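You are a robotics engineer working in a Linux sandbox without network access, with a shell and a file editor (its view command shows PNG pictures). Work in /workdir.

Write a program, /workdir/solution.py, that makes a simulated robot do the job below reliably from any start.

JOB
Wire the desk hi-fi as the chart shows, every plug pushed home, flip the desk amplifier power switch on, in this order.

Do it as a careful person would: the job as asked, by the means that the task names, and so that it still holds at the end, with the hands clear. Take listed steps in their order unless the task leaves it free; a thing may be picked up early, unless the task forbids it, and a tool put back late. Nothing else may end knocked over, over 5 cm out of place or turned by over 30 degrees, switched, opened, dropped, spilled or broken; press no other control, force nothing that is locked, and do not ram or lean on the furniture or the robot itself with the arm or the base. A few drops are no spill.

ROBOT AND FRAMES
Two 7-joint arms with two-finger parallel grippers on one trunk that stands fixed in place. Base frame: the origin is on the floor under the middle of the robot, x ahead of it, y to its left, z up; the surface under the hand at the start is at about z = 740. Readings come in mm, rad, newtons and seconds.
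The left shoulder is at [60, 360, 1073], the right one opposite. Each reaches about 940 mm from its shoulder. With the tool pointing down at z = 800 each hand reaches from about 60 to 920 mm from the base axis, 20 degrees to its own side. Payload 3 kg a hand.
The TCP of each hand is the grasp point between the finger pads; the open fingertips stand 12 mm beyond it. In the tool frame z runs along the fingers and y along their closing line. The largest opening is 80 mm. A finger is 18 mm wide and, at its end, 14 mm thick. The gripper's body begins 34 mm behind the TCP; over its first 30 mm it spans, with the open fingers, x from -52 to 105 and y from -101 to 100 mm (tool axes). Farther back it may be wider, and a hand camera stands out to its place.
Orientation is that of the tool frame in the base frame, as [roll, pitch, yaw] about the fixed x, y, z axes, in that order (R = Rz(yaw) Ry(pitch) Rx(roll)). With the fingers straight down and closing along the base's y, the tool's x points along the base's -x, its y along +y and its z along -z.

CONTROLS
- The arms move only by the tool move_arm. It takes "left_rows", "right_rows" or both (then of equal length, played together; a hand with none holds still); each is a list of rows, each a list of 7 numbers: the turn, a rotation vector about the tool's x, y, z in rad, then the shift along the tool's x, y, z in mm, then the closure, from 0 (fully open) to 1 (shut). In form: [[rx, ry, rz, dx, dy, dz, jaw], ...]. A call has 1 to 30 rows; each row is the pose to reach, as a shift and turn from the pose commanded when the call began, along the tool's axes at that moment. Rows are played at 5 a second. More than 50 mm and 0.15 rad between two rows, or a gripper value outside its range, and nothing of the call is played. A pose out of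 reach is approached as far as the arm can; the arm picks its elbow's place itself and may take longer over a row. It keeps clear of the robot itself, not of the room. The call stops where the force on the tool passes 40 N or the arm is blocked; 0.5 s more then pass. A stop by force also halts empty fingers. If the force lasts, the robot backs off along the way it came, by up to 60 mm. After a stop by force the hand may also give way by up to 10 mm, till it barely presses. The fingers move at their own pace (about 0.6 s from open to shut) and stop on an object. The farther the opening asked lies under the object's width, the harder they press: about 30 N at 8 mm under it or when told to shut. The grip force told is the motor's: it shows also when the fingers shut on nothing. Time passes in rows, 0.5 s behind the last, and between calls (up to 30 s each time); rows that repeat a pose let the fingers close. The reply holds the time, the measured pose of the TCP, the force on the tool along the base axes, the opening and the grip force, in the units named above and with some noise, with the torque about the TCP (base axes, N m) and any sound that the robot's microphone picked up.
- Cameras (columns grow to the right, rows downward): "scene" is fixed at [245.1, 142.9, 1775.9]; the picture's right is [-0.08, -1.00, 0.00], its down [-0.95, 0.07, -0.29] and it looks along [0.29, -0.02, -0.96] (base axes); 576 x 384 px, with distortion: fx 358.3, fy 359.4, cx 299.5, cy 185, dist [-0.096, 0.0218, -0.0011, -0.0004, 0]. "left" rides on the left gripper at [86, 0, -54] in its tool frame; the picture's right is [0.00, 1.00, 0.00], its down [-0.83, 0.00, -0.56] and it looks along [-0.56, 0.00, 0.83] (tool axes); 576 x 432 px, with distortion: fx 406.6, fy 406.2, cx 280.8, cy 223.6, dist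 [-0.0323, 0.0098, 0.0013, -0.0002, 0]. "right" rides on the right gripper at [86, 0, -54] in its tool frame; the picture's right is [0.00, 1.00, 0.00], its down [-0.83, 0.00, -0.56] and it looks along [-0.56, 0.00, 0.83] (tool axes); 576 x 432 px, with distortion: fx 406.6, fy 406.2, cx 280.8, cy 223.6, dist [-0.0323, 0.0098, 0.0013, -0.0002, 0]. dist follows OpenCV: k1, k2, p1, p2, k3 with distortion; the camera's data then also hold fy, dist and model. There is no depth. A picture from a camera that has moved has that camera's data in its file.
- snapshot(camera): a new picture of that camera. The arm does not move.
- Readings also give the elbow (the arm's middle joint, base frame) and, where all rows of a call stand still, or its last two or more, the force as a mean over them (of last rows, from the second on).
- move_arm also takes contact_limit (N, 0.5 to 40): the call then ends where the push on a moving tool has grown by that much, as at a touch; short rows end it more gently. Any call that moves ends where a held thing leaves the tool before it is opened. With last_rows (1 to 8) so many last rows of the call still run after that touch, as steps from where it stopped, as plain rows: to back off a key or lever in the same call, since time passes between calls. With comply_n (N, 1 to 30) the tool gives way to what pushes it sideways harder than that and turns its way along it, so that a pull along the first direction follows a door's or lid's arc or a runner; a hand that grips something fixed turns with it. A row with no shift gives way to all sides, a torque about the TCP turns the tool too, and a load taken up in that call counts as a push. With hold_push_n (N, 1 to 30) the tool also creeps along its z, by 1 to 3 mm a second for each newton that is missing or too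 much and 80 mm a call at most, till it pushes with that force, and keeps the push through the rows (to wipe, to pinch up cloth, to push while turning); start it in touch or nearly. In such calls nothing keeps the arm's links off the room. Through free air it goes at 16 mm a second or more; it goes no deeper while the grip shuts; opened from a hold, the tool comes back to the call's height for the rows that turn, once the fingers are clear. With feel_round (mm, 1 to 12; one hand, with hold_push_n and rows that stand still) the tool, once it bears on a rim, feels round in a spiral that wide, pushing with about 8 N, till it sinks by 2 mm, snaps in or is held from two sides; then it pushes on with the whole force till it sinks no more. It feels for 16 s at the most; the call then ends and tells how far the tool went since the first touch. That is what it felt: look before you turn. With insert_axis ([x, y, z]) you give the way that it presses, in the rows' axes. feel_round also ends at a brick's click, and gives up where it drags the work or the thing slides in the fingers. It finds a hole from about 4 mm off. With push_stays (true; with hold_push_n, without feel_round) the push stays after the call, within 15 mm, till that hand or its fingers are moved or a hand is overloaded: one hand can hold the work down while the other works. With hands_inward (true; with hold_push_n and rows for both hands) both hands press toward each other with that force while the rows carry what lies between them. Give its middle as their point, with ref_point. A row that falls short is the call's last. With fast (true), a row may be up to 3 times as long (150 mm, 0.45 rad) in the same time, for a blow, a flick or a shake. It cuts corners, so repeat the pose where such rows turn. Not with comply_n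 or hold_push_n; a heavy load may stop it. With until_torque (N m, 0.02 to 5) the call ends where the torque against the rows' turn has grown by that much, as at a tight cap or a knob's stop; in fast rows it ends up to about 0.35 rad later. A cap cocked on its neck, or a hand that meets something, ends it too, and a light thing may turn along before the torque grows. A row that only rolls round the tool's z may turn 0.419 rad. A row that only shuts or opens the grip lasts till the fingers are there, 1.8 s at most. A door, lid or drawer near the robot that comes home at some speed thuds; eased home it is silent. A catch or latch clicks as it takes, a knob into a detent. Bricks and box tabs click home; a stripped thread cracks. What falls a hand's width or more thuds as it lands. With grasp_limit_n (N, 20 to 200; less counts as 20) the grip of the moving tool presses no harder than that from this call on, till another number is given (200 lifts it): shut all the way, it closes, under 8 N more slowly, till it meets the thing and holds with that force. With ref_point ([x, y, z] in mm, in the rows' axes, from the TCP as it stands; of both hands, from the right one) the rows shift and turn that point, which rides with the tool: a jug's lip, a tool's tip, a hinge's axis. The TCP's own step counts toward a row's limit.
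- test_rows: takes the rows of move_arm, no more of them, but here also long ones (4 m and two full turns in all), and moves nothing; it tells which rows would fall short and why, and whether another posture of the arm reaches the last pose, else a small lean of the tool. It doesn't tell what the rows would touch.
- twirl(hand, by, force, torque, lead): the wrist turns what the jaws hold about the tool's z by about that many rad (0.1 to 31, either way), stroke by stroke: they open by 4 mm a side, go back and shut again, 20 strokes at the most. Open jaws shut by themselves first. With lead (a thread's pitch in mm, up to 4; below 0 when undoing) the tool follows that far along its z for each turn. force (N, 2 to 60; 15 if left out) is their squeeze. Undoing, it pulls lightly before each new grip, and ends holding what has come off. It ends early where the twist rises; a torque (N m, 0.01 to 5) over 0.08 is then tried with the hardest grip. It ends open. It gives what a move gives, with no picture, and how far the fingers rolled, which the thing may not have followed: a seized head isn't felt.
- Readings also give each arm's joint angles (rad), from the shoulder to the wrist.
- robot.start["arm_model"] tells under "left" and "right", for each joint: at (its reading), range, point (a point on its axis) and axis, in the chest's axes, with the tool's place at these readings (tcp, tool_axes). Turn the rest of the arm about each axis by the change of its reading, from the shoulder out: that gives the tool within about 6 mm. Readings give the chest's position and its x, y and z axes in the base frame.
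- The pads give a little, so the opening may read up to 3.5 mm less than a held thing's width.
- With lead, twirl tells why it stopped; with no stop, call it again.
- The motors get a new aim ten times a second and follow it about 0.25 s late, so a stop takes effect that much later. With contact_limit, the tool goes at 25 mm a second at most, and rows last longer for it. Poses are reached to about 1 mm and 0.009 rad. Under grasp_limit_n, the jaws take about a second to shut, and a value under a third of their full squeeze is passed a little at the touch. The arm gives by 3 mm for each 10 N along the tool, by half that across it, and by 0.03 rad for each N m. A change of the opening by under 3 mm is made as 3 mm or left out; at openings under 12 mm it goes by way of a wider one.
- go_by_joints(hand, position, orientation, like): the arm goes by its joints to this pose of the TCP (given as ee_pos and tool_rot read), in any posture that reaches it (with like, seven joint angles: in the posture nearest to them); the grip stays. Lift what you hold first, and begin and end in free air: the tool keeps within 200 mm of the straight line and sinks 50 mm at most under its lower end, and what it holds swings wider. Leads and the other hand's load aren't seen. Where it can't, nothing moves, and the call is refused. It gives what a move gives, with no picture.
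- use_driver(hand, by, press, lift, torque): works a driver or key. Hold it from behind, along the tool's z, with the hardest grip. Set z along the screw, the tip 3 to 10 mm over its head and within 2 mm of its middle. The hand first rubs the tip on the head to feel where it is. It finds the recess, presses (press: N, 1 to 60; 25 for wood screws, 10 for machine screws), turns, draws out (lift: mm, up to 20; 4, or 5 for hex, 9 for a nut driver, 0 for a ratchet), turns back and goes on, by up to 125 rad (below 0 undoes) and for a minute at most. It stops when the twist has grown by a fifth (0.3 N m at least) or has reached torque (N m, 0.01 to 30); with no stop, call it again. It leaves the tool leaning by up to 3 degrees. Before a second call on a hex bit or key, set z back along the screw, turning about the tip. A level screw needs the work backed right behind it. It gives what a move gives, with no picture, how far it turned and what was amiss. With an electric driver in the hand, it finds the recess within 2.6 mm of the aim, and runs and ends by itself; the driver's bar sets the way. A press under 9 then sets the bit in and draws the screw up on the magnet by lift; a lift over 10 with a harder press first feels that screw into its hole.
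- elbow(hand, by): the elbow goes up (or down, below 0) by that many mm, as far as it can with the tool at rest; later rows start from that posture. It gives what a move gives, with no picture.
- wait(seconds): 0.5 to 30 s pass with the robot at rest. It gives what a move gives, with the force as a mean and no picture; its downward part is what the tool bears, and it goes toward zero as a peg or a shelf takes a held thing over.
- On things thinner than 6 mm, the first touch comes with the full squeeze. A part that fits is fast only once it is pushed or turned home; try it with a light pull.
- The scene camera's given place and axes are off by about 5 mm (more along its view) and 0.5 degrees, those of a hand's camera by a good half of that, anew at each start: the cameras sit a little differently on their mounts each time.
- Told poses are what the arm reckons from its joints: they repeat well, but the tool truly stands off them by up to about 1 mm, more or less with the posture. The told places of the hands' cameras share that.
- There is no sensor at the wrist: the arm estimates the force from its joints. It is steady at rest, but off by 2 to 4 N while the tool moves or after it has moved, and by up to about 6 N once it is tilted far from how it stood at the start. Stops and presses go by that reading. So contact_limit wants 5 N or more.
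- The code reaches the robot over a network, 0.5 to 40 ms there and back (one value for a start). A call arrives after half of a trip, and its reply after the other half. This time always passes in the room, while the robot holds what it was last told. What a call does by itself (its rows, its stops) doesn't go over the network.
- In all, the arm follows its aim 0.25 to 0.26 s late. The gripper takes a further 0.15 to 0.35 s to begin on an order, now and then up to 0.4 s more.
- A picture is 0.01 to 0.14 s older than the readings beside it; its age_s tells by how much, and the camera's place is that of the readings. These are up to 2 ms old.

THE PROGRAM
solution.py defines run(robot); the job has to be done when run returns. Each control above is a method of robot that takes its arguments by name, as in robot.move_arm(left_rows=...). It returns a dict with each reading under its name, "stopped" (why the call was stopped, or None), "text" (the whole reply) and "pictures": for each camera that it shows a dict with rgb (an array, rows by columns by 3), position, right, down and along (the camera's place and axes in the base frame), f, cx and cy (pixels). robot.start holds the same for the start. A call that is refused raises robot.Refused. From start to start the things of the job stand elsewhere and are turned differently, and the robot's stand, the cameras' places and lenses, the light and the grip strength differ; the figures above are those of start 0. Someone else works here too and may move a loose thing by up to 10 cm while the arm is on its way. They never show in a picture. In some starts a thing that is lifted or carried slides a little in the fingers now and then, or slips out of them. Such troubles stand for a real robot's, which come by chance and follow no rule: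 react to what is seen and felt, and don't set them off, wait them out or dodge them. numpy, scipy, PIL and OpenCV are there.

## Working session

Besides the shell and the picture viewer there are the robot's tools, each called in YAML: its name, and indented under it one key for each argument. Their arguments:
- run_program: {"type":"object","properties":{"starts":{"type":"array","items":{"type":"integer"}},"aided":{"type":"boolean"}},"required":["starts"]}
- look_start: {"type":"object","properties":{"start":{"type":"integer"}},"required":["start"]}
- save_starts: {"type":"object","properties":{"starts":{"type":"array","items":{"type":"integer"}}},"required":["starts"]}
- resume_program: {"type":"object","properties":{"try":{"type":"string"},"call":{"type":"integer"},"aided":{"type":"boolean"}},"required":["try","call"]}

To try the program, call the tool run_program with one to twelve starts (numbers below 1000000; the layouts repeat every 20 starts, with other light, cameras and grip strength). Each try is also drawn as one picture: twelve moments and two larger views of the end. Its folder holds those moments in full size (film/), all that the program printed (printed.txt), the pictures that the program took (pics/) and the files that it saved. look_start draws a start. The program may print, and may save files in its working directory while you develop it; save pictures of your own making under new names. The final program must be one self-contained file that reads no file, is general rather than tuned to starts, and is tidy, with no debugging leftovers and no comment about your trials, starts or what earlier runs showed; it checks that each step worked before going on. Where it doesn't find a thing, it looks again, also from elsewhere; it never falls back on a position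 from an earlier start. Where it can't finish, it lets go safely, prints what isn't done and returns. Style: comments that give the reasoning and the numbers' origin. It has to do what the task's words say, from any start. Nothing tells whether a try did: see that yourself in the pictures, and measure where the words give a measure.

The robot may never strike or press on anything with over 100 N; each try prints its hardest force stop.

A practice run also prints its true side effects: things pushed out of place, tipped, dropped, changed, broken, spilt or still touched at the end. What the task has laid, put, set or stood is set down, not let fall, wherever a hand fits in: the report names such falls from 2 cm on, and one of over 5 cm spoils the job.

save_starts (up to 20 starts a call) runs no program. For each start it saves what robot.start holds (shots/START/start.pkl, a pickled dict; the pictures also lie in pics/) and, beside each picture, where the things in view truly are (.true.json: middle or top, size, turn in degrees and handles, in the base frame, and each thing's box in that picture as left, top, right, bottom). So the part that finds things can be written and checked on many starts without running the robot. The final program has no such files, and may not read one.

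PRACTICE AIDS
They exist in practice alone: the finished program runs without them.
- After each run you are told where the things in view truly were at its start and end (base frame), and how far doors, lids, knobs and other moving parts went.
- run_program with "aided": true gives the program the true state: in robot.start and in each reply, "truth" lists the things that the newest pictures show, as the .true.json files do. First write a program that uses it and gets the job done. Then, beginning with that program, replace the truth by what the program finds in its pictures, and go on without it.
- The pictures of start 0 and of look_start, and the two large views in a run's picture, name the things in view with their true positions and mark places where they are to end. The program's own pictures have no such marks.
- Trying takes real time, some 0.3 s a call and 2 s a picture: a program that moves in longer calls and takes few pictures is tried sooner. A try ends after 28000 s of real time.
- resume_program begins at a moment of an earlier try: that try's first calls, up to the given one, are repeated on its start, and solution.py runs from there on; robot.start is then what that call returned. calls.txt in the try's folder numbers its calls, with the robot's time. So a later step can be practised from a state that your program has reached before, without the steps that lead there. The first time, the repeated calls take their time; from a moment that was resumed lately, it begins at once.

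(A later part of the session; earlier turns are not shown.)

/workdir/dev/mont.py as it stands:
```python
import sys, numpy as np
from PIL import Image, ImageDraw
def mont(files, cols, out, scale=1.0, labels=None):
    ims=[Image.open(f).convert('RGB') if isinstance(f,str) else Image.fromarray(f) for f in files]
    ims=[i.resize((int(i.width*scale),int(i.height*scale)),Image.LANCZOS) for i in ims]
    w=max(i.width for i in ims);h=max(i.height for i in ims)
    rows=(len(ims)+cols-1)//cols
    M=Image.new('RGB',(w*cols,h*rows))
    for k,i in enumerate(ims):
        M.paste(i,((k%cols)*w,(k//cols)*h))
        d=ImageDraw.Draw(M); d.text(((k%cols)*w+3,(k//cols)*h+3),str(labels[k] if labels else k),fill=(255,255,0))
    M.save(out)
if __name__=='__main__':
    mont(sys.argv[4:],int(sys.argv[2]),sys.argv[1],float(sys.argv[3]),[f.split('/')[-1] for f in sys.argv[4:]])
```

View /workdir/view/a.png

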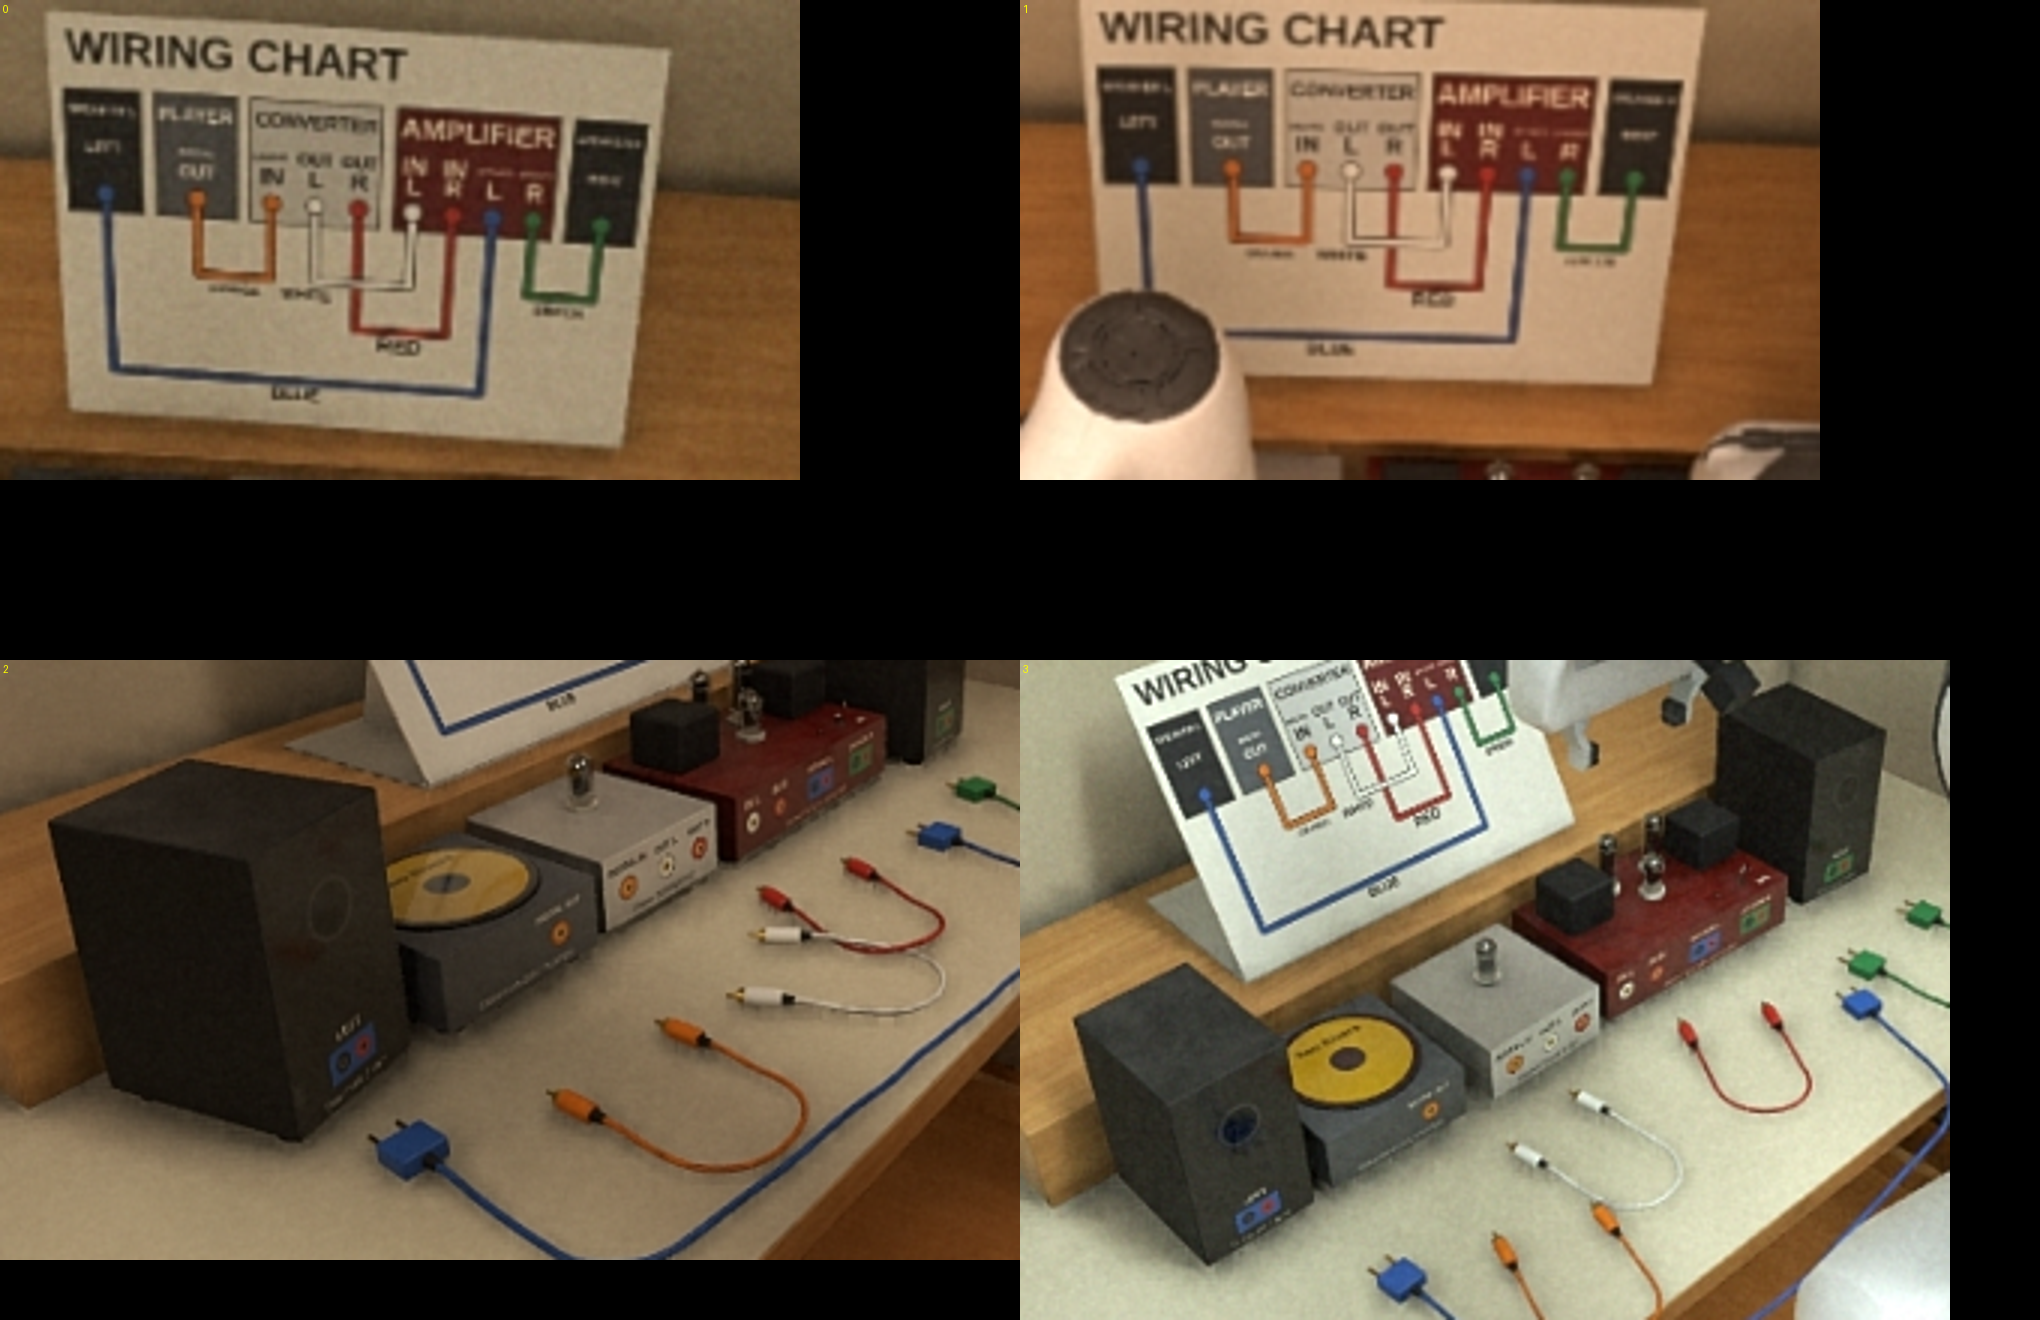

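```bash
cd /workdir; cat > dev/base.py <<'E'
import numpy as np, cv2, pickle, time, json
from scipy.spatial.transform import Rotation as Rot
def Rrpy(r): return Rot.from_euler('xyz', r).as_matrix()
def tool(heading=0., tilt=0., flip=False, roll=0.):
    """heading: direction (deg) of 'forward'; tilt: fingers point forward by this (deg)."""
    R = np.diag([-1., 1., -1.])
    if flip: R = np.diag([1., -1., -1.])
    R = Rot.from_euler('y', -tilt, degrees=True).as_matrix() @ R
    R = Rot.from_euler('x', roll, degrees=True).as_matrix() @ R
    return Rot.from_euler('z', heading, degrees=True).as_matrix() @ R
class Bot:
    def __init__(s, robot):
        s.r = robot; s.last = robot.start; s.n = 0; s.log=[]
        s.jaw = {h: 1 - s.last[h+'_opening']/80 for h in ('left','right')}
    def pose(s, h):
        return np.array(s.last[h+'_ee_pos'], float), Rrpy(s.last[h+'_tool_rot'])
    def rows(s, h, p, R, jaw=None, step=45, astep=0.13, n=None):
        p0, R0 = s.pose(h)
        d = R0.T @ (np.array(p, float) - p0); w = Rot.from_matrix(R0.T @ R).as_rotvec()
        need = int(max(1, np.ceil(np.linalg.norm(d)/step), np.ceil(np.linalg.norm(w)/astep)))
        n = n or need
        j = s.jaw[h] if jaw is None else jaw
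        return [[*map(float, w*k/n), *map(float, d*k/n), float(np.clip(j,0,1))] for k in range(1, n+1)]
    def go(s, h, p, R, jaw=None, step=45, **kw):
        for it in range(4):
            rows = s.rows(h, p, R, jaw, step)
            if jaw is not None: s.jaw[h] = jaw
            more = len(rows) > 30
            s.last = s.r.move_arm(**{h+'_rows': rows[:30]}, **kw)
            if not more or s.last['stopped']: break
        p1, R1 = s.pose(h)
        print('go', h, np.round(p,1), 'err', np.round(p1-p,1), round(float(np.linalg.norm(Rot.from_matrix(R.T@R1).as_rotvec())),4), 'F', s.last[h+'_ft_force'], 'open', s.last[h+'_opening'], s.last['stopped'], 't', s.last['time'], list(s.last.get('pictures',{})), 'q', s.last[h+'_joint angles'])
        return s.last
    def snap(s, cam, tag=''):
        r = s.r.snapshot(camera=cam); s.last = {**s.last, **r}
        s.log.append((tag, cam, r))
        return r['pictures'][cam]
    def dump(s):
        pickle.dump(s.log, open('log.pkl','wb'))
E
cat dev/base.py > solution.py; cat >> solution.py <<'E'
def run(robot):
    b = Bot(robot)
    for t in robot.start.get('truth', []): print(t)
    r = b.go('right', [520,-180,1000], tool())
    print(r['text']); print([k for k in r])
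    b.go('left', [450, 420, 1000], tool())
    b.go('right', [560,-60,850], tool(0,25))
    b.snap('right'); print(b.last['text']); 
    b.go('right', [590,-100,815], tool(0,25))
    b.snap('right')
    b.go('right', [590,30,815], tool(0,25))
    b.snap('right')
    b.go('right', [560,-250,815], tool(0,25))
    b.snap('right')
    b.go('right', [560,-239,810], tool(0,0))
    b.snap('right')
    b.go('right', [600,-50,810], tool(0,0))
    b.snap('right')
    b.go('left', [590,180,815], tool(0,25))
    b.snap('left')
    b.go('left', [590,330,815], tool(0,25))
    b.snap('left')
    b.go('left', [560,470,815], tool(0,25))
    b.snap('left')
    for t in b.last.get('truth', []): print(t)
    # hand geometry
    b.go('left', [450,250,1000], tool(0,0))
    b.go('right', [450,-100,1000], tool(0,0))
    b.go('right', [450,-50,1080], tool(90,50))
    b.snap('right'); b.snap('scene')
    b.go('left', [450,250,1000], tool(-90,0))
    b.snap('right')
    b.dump()
E
```

```text
(no output)
```

run_program:
  starts: [0]
  aided: true

```text
start 0: the program ran to its end; ended at 30 s after 27 calls; force stops 0; side effects: none; picture: runs/003_start0/film.png
truly, at the start (base frame, mm): orange digital lead middle [509.0, 333.0, 743.0]; orange phono plug middle [568.0, 409.0, 747.0], turned -69.0 degrees; orange phono plug middle [603.0, 315.0, 747.0], turned -69.0 degrees; white signal lead middle [495.0, 145.0, 743.0]; white phono plug middle [535.0, 230.0, 747.0], turned -53.0 degrees; white phono plug middle [589.0, 158.0, 747.0], turned -53.0 degrees; red signal lead middle [493.0, -67.0, 743.0]; red phono plug middle [536.0, 17.0, 747.0], turned -55.0 degrees; red phono plug middle [587.0, -57.0, 747.0], turned -55.0 degrees; blue speaker lead middle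 [328.0, 194.0, 684.0]; blue banana plug middle [436.0, -99.0, 747.0], turned -98.0 degrees; green speaker lead middle [435.0, -172.0, 743.0]; green banana plug middle [544.0, -120.0, 747.0], turned -100.0 degrees; green banana plug middle [523.0, -239.0, 747.0], turned -100.0 degrees; desk amplifier power switch middle [673.0, -125.0, 820.0], turned to -0.0 degrees (shut 0.0, open 36.0); desk converter middle [724.0, 180.0, 799.0], turned -90.0 degrees
truly, at the end (base frame, mm): orange digital lead middle [509.0, 333.0, 743.0]; orange phono plug middle [568.0, 409.0, 747.0], turned -69.0 degrees; orange phono plug middle [603.0, 315.0, 747.0], turned -69.0 degrees; white signal lead middle [495.0, 145.0, 743.0]; white phono plug middle [589.0, 158.0, 747.0], turned -53.0 degrees; red signal lead middle [493.0, -67.0, 743.0]; red phono plug middle [536.0, 17.0, 747.0], turned -55.0 degrees; red phono plug middle [587.0, -57.0, 747.0], turned -55.0 degrees; blue speaker lead middle [328.0, 194.0, 684.0]; blue banana plug middle [471.0, 465.0, 747.0], turned -89.0 degrees; blue banana plug middle [436.0, -99.0, 747.0], turned -98.0 degrees; green speaker lead middle [435.0, -172.0, 743.0]; green banana plug middle [544.0, -120.0, 747.0], turned -100.0 degrees; desk converter middle [724.0, 180.0, 799.0], turned -90.0 degrees; desk disc player middle [724.0, 345.0, 774.0], turned -90.0 degrees; left desk speaker middle [724.0, 495.0, 835.0], turned -90.0 degrees
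truly, parts that move: desk amplifier power switch turns from 0 (shut) to 36 (open) degrees: -0 at the start, -0 to -0 on the way, -0 at the end
_z': [740.0, 754.0]}
{'name': 'white phono plug', 'centre': [589.0, 158.0, 747.0], 'size': [14.0, 14.0, 49.0], 'yaw': -53.0, 'tilt': 90, 'foot_top_z': [740.0, 754.0]}
{'name': 'red signal lead', 'centre': [493.0, -67.0, 743.0], 'corners': [[450.0, -59.0, 742.0], [486.0, -111.0, 742.0], [568.0, -70.0, 747.0], [517.0, 4.0, 747.0]], 'top_z': 747.0}
{'name': 'red phono plug', 'centre': [536.0, 17.0, 747.0], 'size': [14.0, 14.0, 49.0], 'yaw': -55.0, 'tilt': 90, 'foot_top_z': [740.0, 754.0]}
{'name': 'red phono plug', 'centre': [587.0, -57.0, 747.0], 'size': [14.0, 14.0, 49.0], 'yaw': -55.0, 'tilt': 90, 'foot_top_z': [740.0, 754.0]}
{'name': 'blue speaker lead', 'centre': [328.0, 194.0, 684.0], 'corners': [[299.0, -61.0, 715.0], [411.0, -95.0, 748.0], [446.0, 464.0, 747.0], [324.0, 450.0, 732.0]], 'top_z': 749.0}
{'name': 'blue banana plug', 'centre': [436.0, -99.0, 747.0], 'size': [32.0, 14.0, 54.0], 'yaw': -98.0, 'tilt': 88, 'foot_top_z': [739.0, 755.0]}
{'name': 'green speaker lead', 'centre': [435.0, -172.0, 743.0], 'corners': [[394.0, -219.0, 743.0], [499.0, -234.0, 747.0], [519.0, -116.0, 747.0], [402.0, -131.0, 743.0]], 'top_z': 747.0}
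{'name': 'green banana plug', 'centre': [544.0, -120.0, 747.0], 'size': [32.0, 14.0, 54.0], 'yaw': -100.0, 'tilt': 90, 'foot_top_z': [740.0, 754.0]}
{'name': 'green banana plug', 'centre': [523.0, -239.0, 747.0], 'size': [32.0, 14.0, 54.0], 'yaw': -100.0, 'tilt': 90, 'foot_top_z': [740.0, 754.0]}
{'name': 'desk amplifier', 'centre': [724.0, -40.0, 810.0], 'size': [260.0, 150.0, 140.0], 'yaw': -90.0, 'tilt': 0, 'foot_top_z': [740.0, 880.0]}
{'name': 'left desk speaker', 'centre': [724.0, 495.0, 835.0], 'size': [110.0, 150.0, 190.0], 'yaw': -90.0, 'tilt': 0, 'foot_top_z': [740.0, 930.0]}
{'name': 'desk disc player', 'centre': [724.0, 345.0, 774.0], 'size': [150.0, 150.0, 69.0], 'yaw': -90.0, 'tilt': 0, 'foot_top_z': [740.0, 809.0]}
go left [ 450  250 1000] err [1.8 0.4 0.1] 0.0058 F [-0.3, -0.8, 0.1] open 80.0 None t 21.3 [] q [-0.658, -0.532, 0.925, 2.595, 0.518, 0.955, -0.119]
go right [ 450 -100 1000] err [ 1.3  0.4 -0.6] 0.0054 F [0.3, 0.2, -1.0] open 80.0 None t 23.0 [] q [-0.15, -0.187, 0.731, 2.426, 0.161, 0.859, 0.471]
go right [ 450  -50 1080] err [-0.1  0.8  0.8] 0.0061 F [-1.4, -0.6, 1.0] open 80.0 None t 26.3 [] q [0.405, -0.274, 0.091, 2.489, 1.18, 0.848, -1.881]
go left [ 450  250 1000] err [-1.1  0.1  0.4] 0.0026 F [-0.2, 0.4, 0.1] open 80.0 None t 30.2 [] q [-0.354, -0.414, 0.632, 2.618, 0.314, 0.888, -1.538]
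```

```bash
cd /workdir; ls runs/003_start0 runs/003_start0/pics; cat runs/003_start0/calls.txt | head -40; grep -v "^{" runs/003_start0/printed.txt | cut -c1-260; python3 dev/mont.py view/a.png 3 1.15 $(ls runs/003_start0/pics/*.png | grep -v /000 | head -9)
```

```text
runs/003_start0:
calls.txt
film
film.png
log.pkl
pics
printed.txt
solution.py

runs/003_start0/pics:
000_left.json
000_left.png
000_right.json
000_right.png
000_scene.json
000_scene.png
005_right.json
005_right.png
007_right.json
007_right.png
009_right.json
009_right.png
011_right.json
011_right.png
014_right.json
014_right.png
016_right.json
016_right.png
018_left.json
018_left.png
021_left.json
021_left.png
023_left.json
023_left.png
028_right.json
028_right.png
029_scene.json
029_scene.png
031_right.json
031_right.png
1 1.4 s move_arm
2 3.6 s move_arm
3 5.1 s move_arm
4 5.2 s snapshot
5 6.1 s move_arm
6 6.1 s snapshot
7 7.2 s move_arm
8 7.3 s snapshot
9 9.2 s move_arm
10 9.2 s snapshot
11 11.0 s move_arm
12 11.0 s snapshot
13 12.5 s move_arm
14 12.6 s snapshot
15 15.0 s move_arm
16 15.0 s snapshot
17 16.5 s move_arm
18 16.5 s snapshot
19 18.0 s move_arm
20 18.0 s snapshot
21 21.3 s move_arm
22 23.0 s move_arm
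23 26.3 s move_arm
24 26.4 s snapshot
25 26.4 s snapshot
26 30.2 s move_arm
27 30.3 s snapshot
go right [ 520 -180 1000] err [-0.6 -0.1  0. ] 0.0007 F [-1.2, 0.0, 1.0] open 80.0 None t 1.4 [] q [0.251, -0.07, 0.12, 2.347, 0.01, 0.864, 0.365]
time: 1.4
left_ee_pos: [585.7, 261.1, 1082.9]
left_tool_rot: [-3.142, 0.0, 3.141]
left_ft_force: [-0.2, -0.7, 1.1]
left_wrist_torque: [0.08, 0.02, -0.02]
left_opening: 80.0
left_grasp_force: 0.0
left_joint angles: [0.141, -0.045, 0.044, 2.093, 0.002, 1.094, 0.183]
left_elbow: [127.0, 347.0, 1392.1]
right_ee_pos: [519.4, -180.1, 1000.0]
right_tool_rot: [-3.142, 0.0, 3.141]
right_ft_force: [-1.2, 0.0, 1.0]
right_wrist_torque: [0.08, -0.11, -0.13]
right_opening: 80.0
right_grasp_force: 0.0
right_joint angles: [0.251, -0.07, 0.12, 2.347, 0.01, 0.864, 0.365]
right_elbow: [114.9, -335.1, 1393.9]
right joints allow a turn about the tool's z of: [1.571, -4.014]
chest position: [-0.4, -0.1, 1073.1]
chest axes: [[1.0, 0.0, 0.0002], [0.0, 1.0, 0.0], [-0.0002, 0.0, 1.0]]
['stopped', 'text', 'time', 'left_ee_pos', 'left_tool_rot', 'left_ft_force', 'left_wrist_torque', 'left_opening', 'left_grasp_force', 'left_joint angles', 'left_elbow', 'right_ee_pos', 'right_tool_rot', 'right_ft_force', 'right_wrist_torque', 'right_opening', 
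go left [ 450  420 1000] err [ 0.4 -0.1 -0.2] 0.0007 F [0.1, 0.7, -0.6] open 80.0 None t 3.6 [] q [-0.014, -0.37, -0.14, 2.656, -0.066, 0.853, -0.101]
go right [560 -60 850] err [-0.4 -0.1  0.2] 0.0033 F [0.0, 1.3, 0.3] open 80.0 None t 5.1 [] q [0.637, 0.405, -0.152, 2.248, -0.944, 0.185, 1.414]
taken
go right [ 590 -100  815] err [ 0.4  0.9 -0.6] 0.0053 F [-2.6, -0.1, 0.9] open 80.0 None t 6.1 [] q [0.593, 0.522, -0.222, 2.19, -1.004, 0.075, 1.408]
go right [590  30 815] err [ 0.5 -0.3  0.6] 0.0027 F [-0.6, -1.7, 0.9] open 80.0 None t 7.2 [] q [0.681, 0.632, -0.073, 1.955, -0.824, 0.288, 1.398]
go right [ 560 -250  815] err [-0.6 -0.3 -1.3] 0.0059 F [0.6, 1.1, 2.7] open 80.0 None t 9.2 [] q [0.892, 0.593, -0.848, 2.398, -1.199, -0.365, 1.489]
go right [ 560 -239  810] err [ 0.4  0.1 -0.7] 0.0023 F [-1.3, -0.7, 0.3] open 80.0 None t 11.0 [] q [-0.309, 0.45, 0.494, 2.316, -0.471, 0.466, 0.571]
go right [600 -50 810] err [0.5 0.  0.4] 0.0044 F [-1.6, 0.6, -1.0] open 80.0 None t 12.5 [] q [0.07, 0.675, 0.464, 1.906, -0.473, 0.668, 0.827]
go left [590 180 815] err [0.8 0.4 0.4] 0.0051 F [-0.9, -1.7, -0.1] open 80.0 None t 15.0 [] q [0.712, 0.506, -0.463, 2.356, -0.675, -0.117, 1.038]
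go left [590 330 815] err [-0.1  0.  -0.2] 0.008 F [-0.8, -1.9, -0.7] open 80.0 None t 16.5 [] q [0.323, 0.475, -0.412, 2.431, -0.834, -0.258, 0.846]
go left [560 470 815] err [-1.  -0.3  0.5] 0.0022 F [-0.5, -1.3, 0.0] open 80.0 None t 18.0 [] q [-0.152, 0.461, -0.295, 2.424, -1.124, -0.323, 0.773]
go left [ 450  250 1000] err [1.8 0.4 0.1] 0.0058 F [-0.3, -0.8, 0.1] open 80.0 None t 21.3 [] q [-0.658, -0.532, 0.925, 2.595, 0.518, 0.955, -0.119]
go right [ 450 -100 1000] err [ 1.3  0.4 -0.6] 0.0054 F [0.3, 0.2, -1.0] open 80.0 None t 23.0 [] q [-0.15, -0.187, 0.731, 2.426, 0.161, 0.859, 0.471]
go right [ 450  -50 1080] err [-0.1  0.8  0.8] 0.0061 F [-1.4, -0.6, 1.0] open 80.0 None t 26.3 [] q [0.405, -0.274, 0.091, 2.489, 1.18, 0.848, -1.881]
go left [ 450  250 1000] err [-1.1  0.1  0.4] 0.0026 F [-0.2, 0.4, 0.1] open 80.0 None t 30.2 [] q [-0.354, -0.414, 0.632, 2.618, 0.314, 0.888, -1.538]
```

View /workdir/view/a.png

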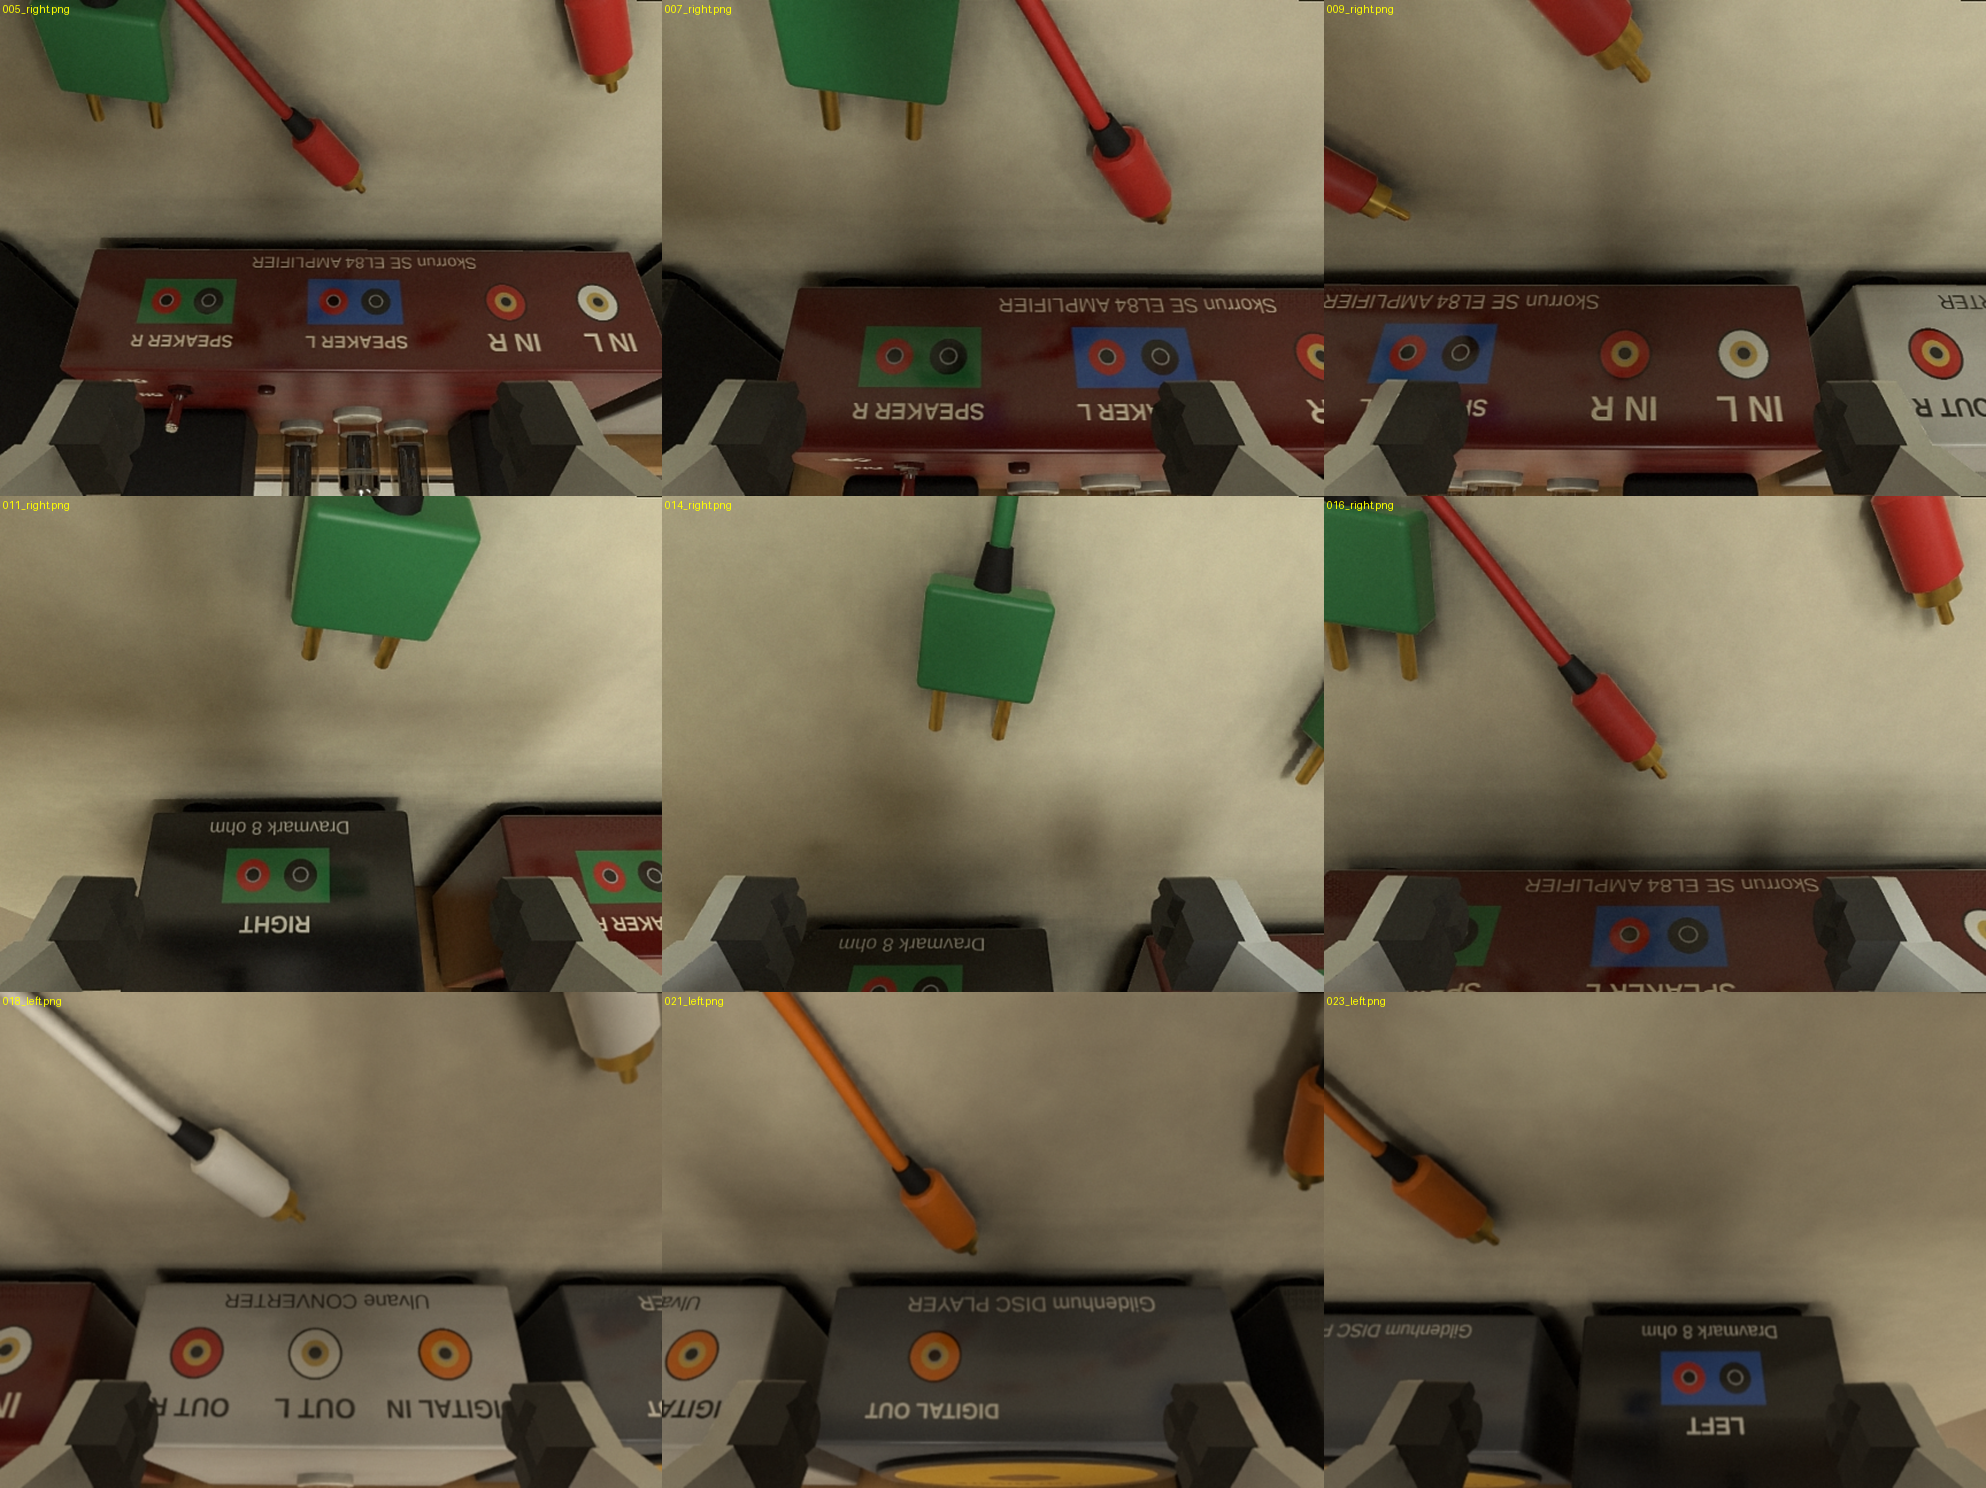

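```bash
cd /workdir; python3 dev/mont.py view/a.png 2 1.6 runs/003_start0/pics/028_right.png runs/003_start0/pics/031_right.png runs/003_start0/pics/029_scene.png runs/003_start0/pics/011_right.png
```

```text
(no output)
```

View /workdir/view/a.png

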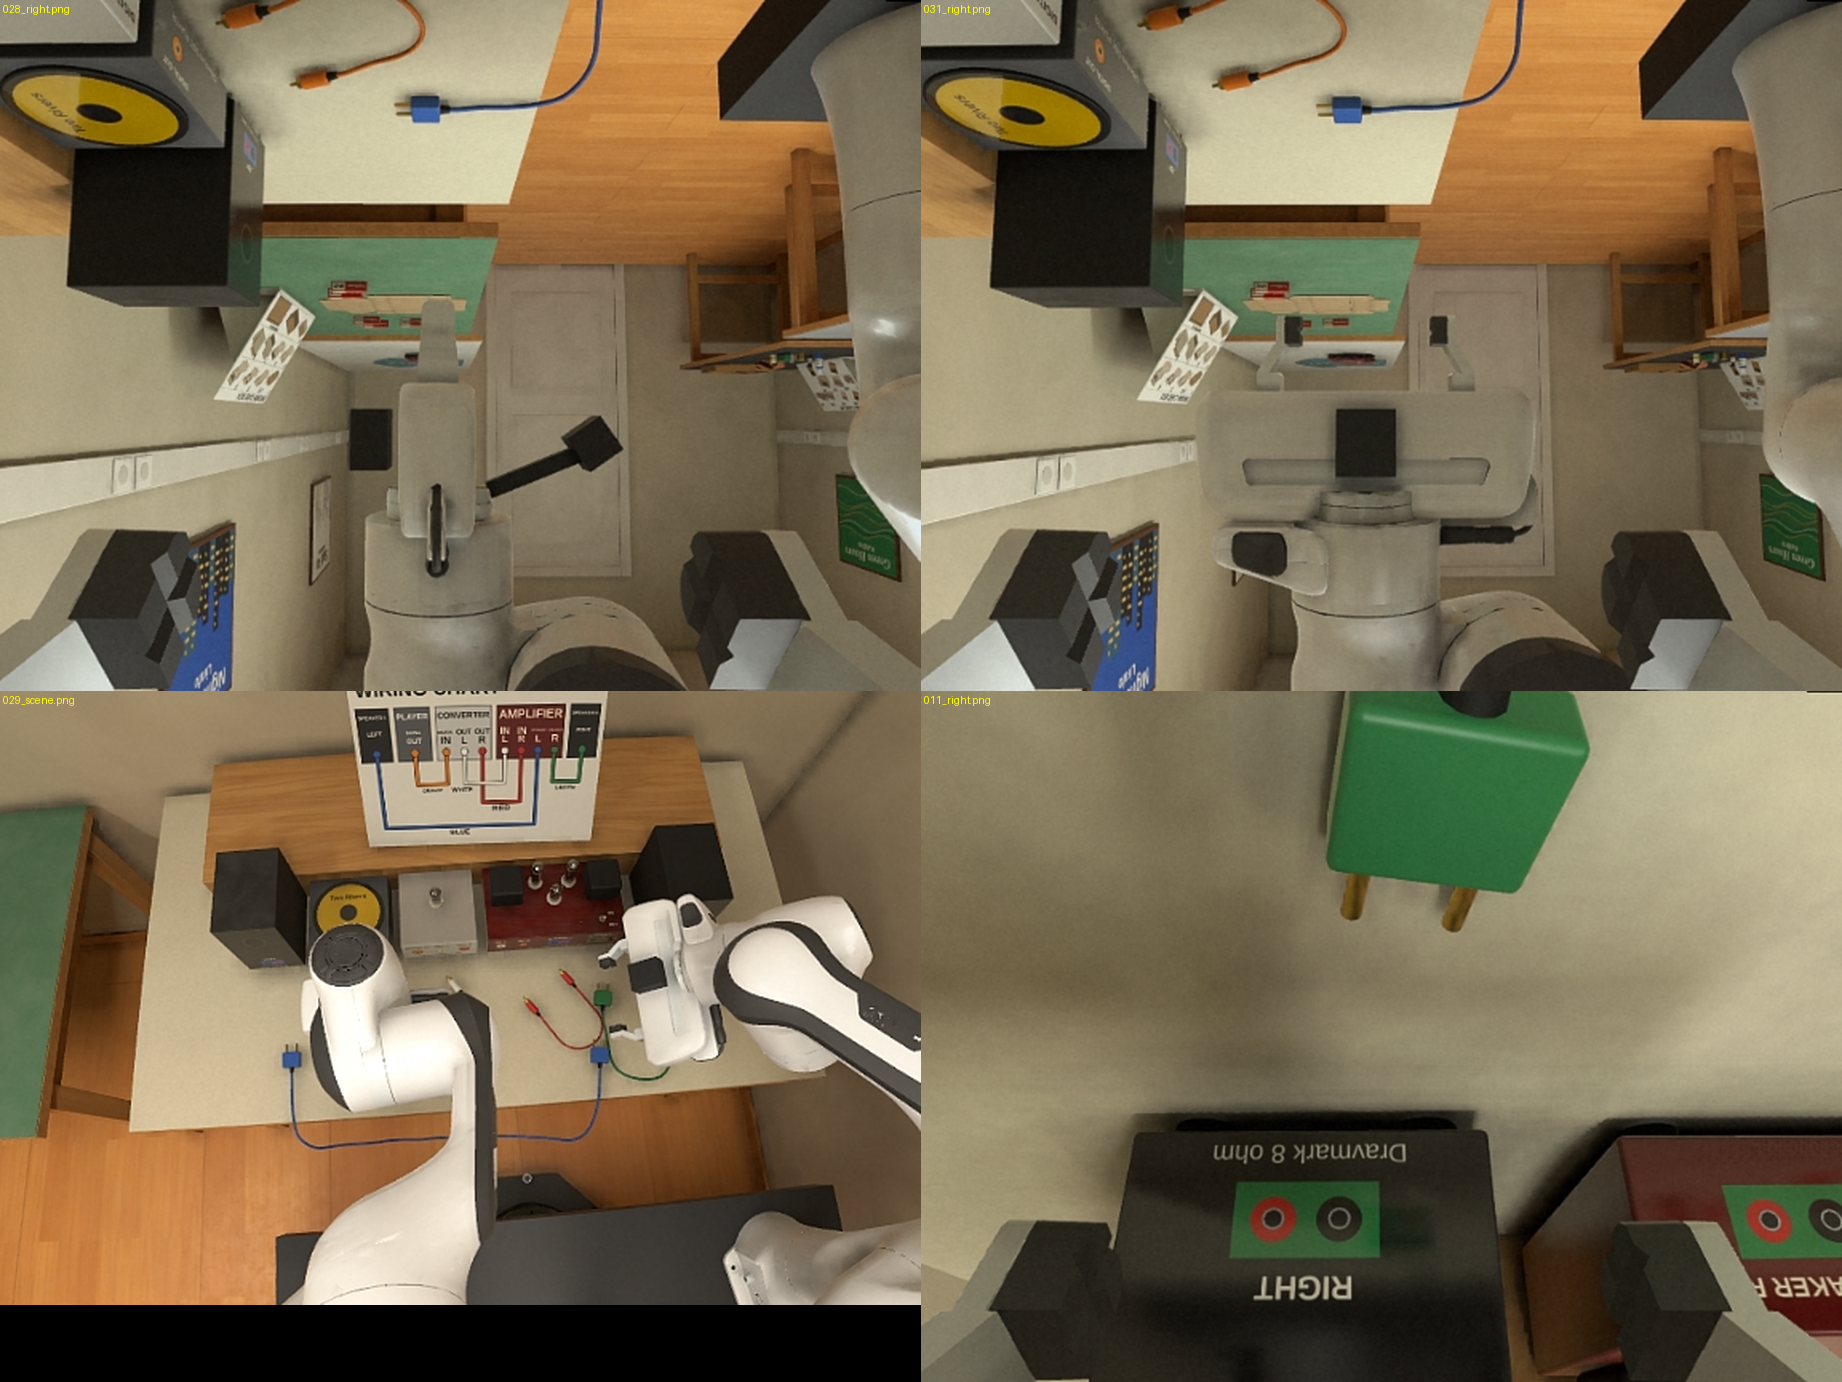

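```bash
cd /workdir; cat > dev/geo.py <<'E'
import numpy as np, cv2
def KD(c):
    return np.array([[c['f'],0,c['cx']],[0,c.get('fy',c['f']),c['cy']],[0,0,1.]]), np.array(c.get('dist',[0]*5),float)
def axes(c): return np.array([c['right'],c['down'],c['along']],float)
def proj(c,P):
    P=np.atleast_2d(np.array(P,float)); K,D=KD(c)
    Q=(P-np.array(c['position']))@axes(c).T
    return cv2.projectPoints(Q,np.zeros(3),np.zeros(3),K,D)[0][:,0]
def rays(c,uv):
    K,D=KD(c); uv=np.atleast_2d(np.array(uv,float))
    n=cv2.undistortPoints(uv[:,None],K,D)[:,0]
    return np.c_[n,np.ones(len(n))]@axes(c)
def hit(c,uv,p0,nrm):
    r=rays(c,uv); o=np.array(c['position'],float)
    t=((np.array(p0)-o)@nrm)/(r@nrm)
    return o+t[:,None]*r
def ortho(c,origin,ex,ey,xr,yr,res):
    xs=np.arange(xr[0],xr[1],res); ys=np.arange(yr[0],yr[1],res)
    X,Y=np.meshgrid(xs,ys)
    P=np.array(origin,float)+X[...,None]*np.array(ex,float)+Y[...,None]*np.array(ey,float)
    uv=proj(c,P.reshape(-1,3)).reshape(*X.shape,2).astype(np.float32)
    return cv2.remap(c['rgb'],uv[...,0],uv[...,1],cv2.INTER_CUBIC)
def grid(im,xr,yr,res,step=10):
    im=im.copy()
    for x in range(int(np.ceil(xr[0]/step))*step,int(xr[1]),step):
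        u=int(round((x-xr[0])/res)); ov=im.copy(); cv2.line(ov,(u,0),(u,im.shape[0]),(0,255,255),1); im=cv2.addWeighted(ov,.3,im,.7,0); cv2.putText(im,str(x),(u+1,10),0,.35,(255,255,0),1)
    for y in range(int(np.ceil(yr[0]/step))*step,int(yr[1]),step):
        v=int(round((y-yr[0])/res)); ov=im.copy(); cv2.line(ov,(0,v),(im.shape[1],v),(0,255,255),1); im=cv2.addWeighted(ov,.3,im,.7,0); cv2.putText(im,str(y),(0,v-1),0,.35,(255,255,0),1)
    return im
E
python3 - <<'E'
import sys; sys.path.insert(0,'dev')
from geo import *; from base import *; from mont import mont
L=pickle.load(open('runs/003_start0/log.pkl','rb'))
r=L[9][2]; c=r['pictures']['right']; p=np.array(r['left_ee_pos']); R=Rrpy(r['left_tool_rot'])
a=grid(ortho(c,p,R[:,0],-R[:,2],(-80,130),(-30,180),.25),(-80,130),(-30,180),.25)
r=L[11][2]; c=r['pictures']['right']; p=np.array(r['left_ee_pos']); R=Rrpy(r['left_tool_rot'])
b=grid(ortho(c,p,R[:,1],-R[:,2],(-120,120),(-30,180),.25),(-120,120),(-30,180),.25)
im=L[9][2]['pictures']['right']['rgb']
cc=cv2.resize(im[310:432,20:160],None,fx=5,fy=5,interpolation=cv2.INTER_CUBIC)
dd=cv2.resize(L[3][2]['pictures']['right']['rgb'][0:160,220:440],None,fx=4,fy=4,interpolation=cv2.INTER_CUBIC)
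mont([a,b,cc,dd],2,'view/a.png')
E
```

```text
Traceback (most recent call last):
  File "<stdin>", line 4, in <module>
KeyError: 'left_ee_pos'
```

View /workdir/view/a.png

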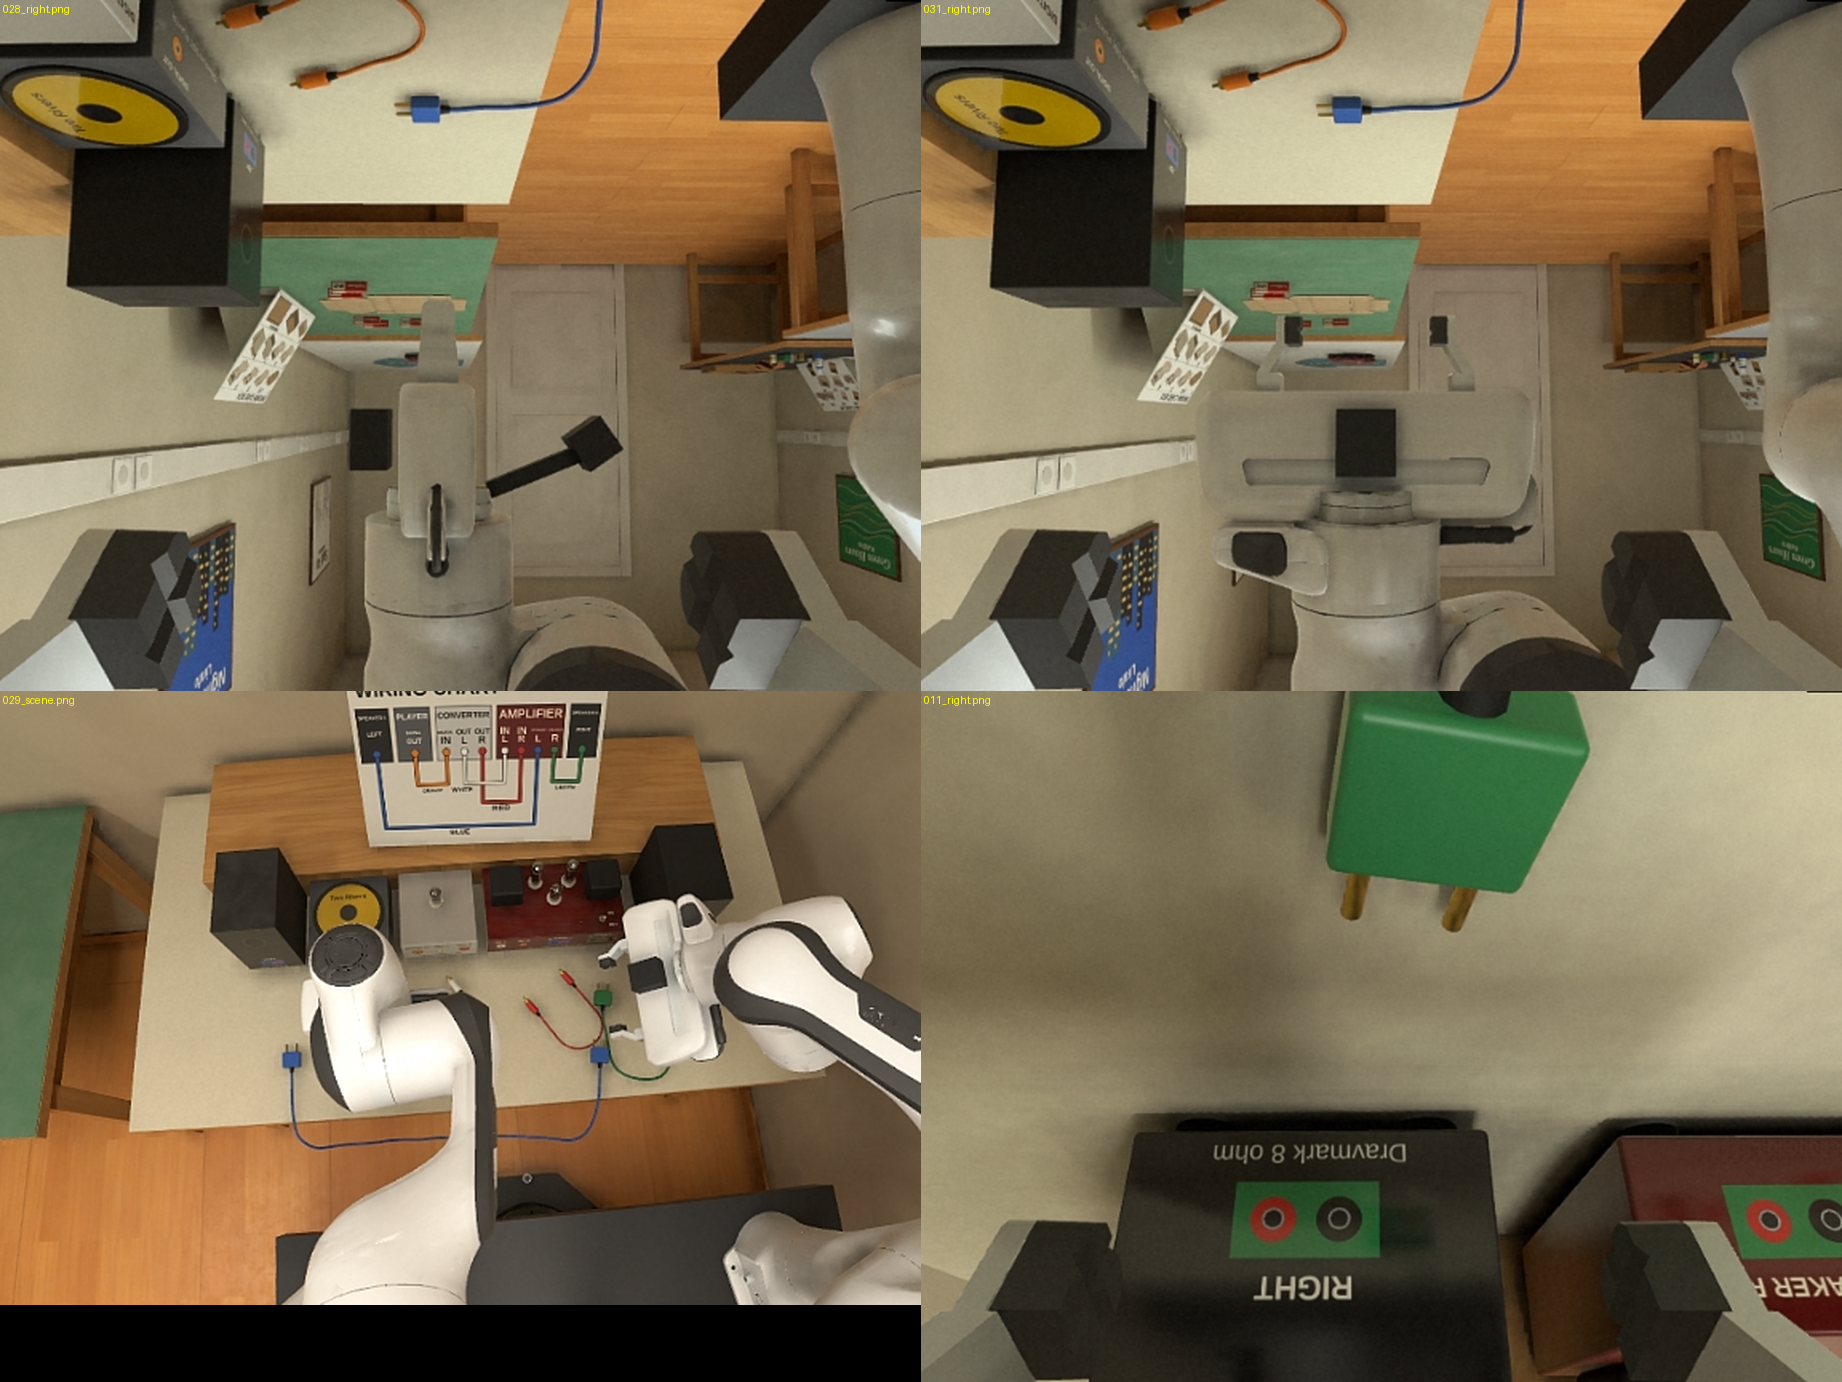

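```bash
cd /workdir; python3 - <<'E'
import sys; sys.path.insert(0,'dev')
from geo import *; from base import *; from mont import mont
L=pickle.load(open('runs/003_start0/log.pkl','rb'))
print(L[0][2].keys())
c=L[9][2]['pictures']['right']; p=np.array([451.8,250.4,1000.1]); R=tool()
a=grid(ortho(c,p,R[:,0],-R[:,2],(-80,130),(-30,180),.3),(-80,130),(-30,180),.3)
c=L[11][2]['pictures']['right']; p=np.array([448.9,250.1,1000.4]); R=tool(-90)
b=grid(ortho(c,p,R[:,1],-R[:,2],(-110,110),(-30,180),.3),(-110,110),(-30,180),.3)
im=L[9][2]['pictures']['right']['rgb']
cc=cv2.resize(im[310:432,20:160],None,fx=5,fy=5,interpolation=cv2.INTER_CUBIC)
dd=cv2.resize(L[3][2]['pictures']['right']['rgb'][0:160,230:420],None,fx=3.8,fy=3.8,interpolation=cv2.INTER_CUBIC)
mont([a,b,cc,dd],2,'view/a.png')
E
```

```text
dict_keys(['stopped', 'text', 'taken', 'truth', 'pictures'])
```

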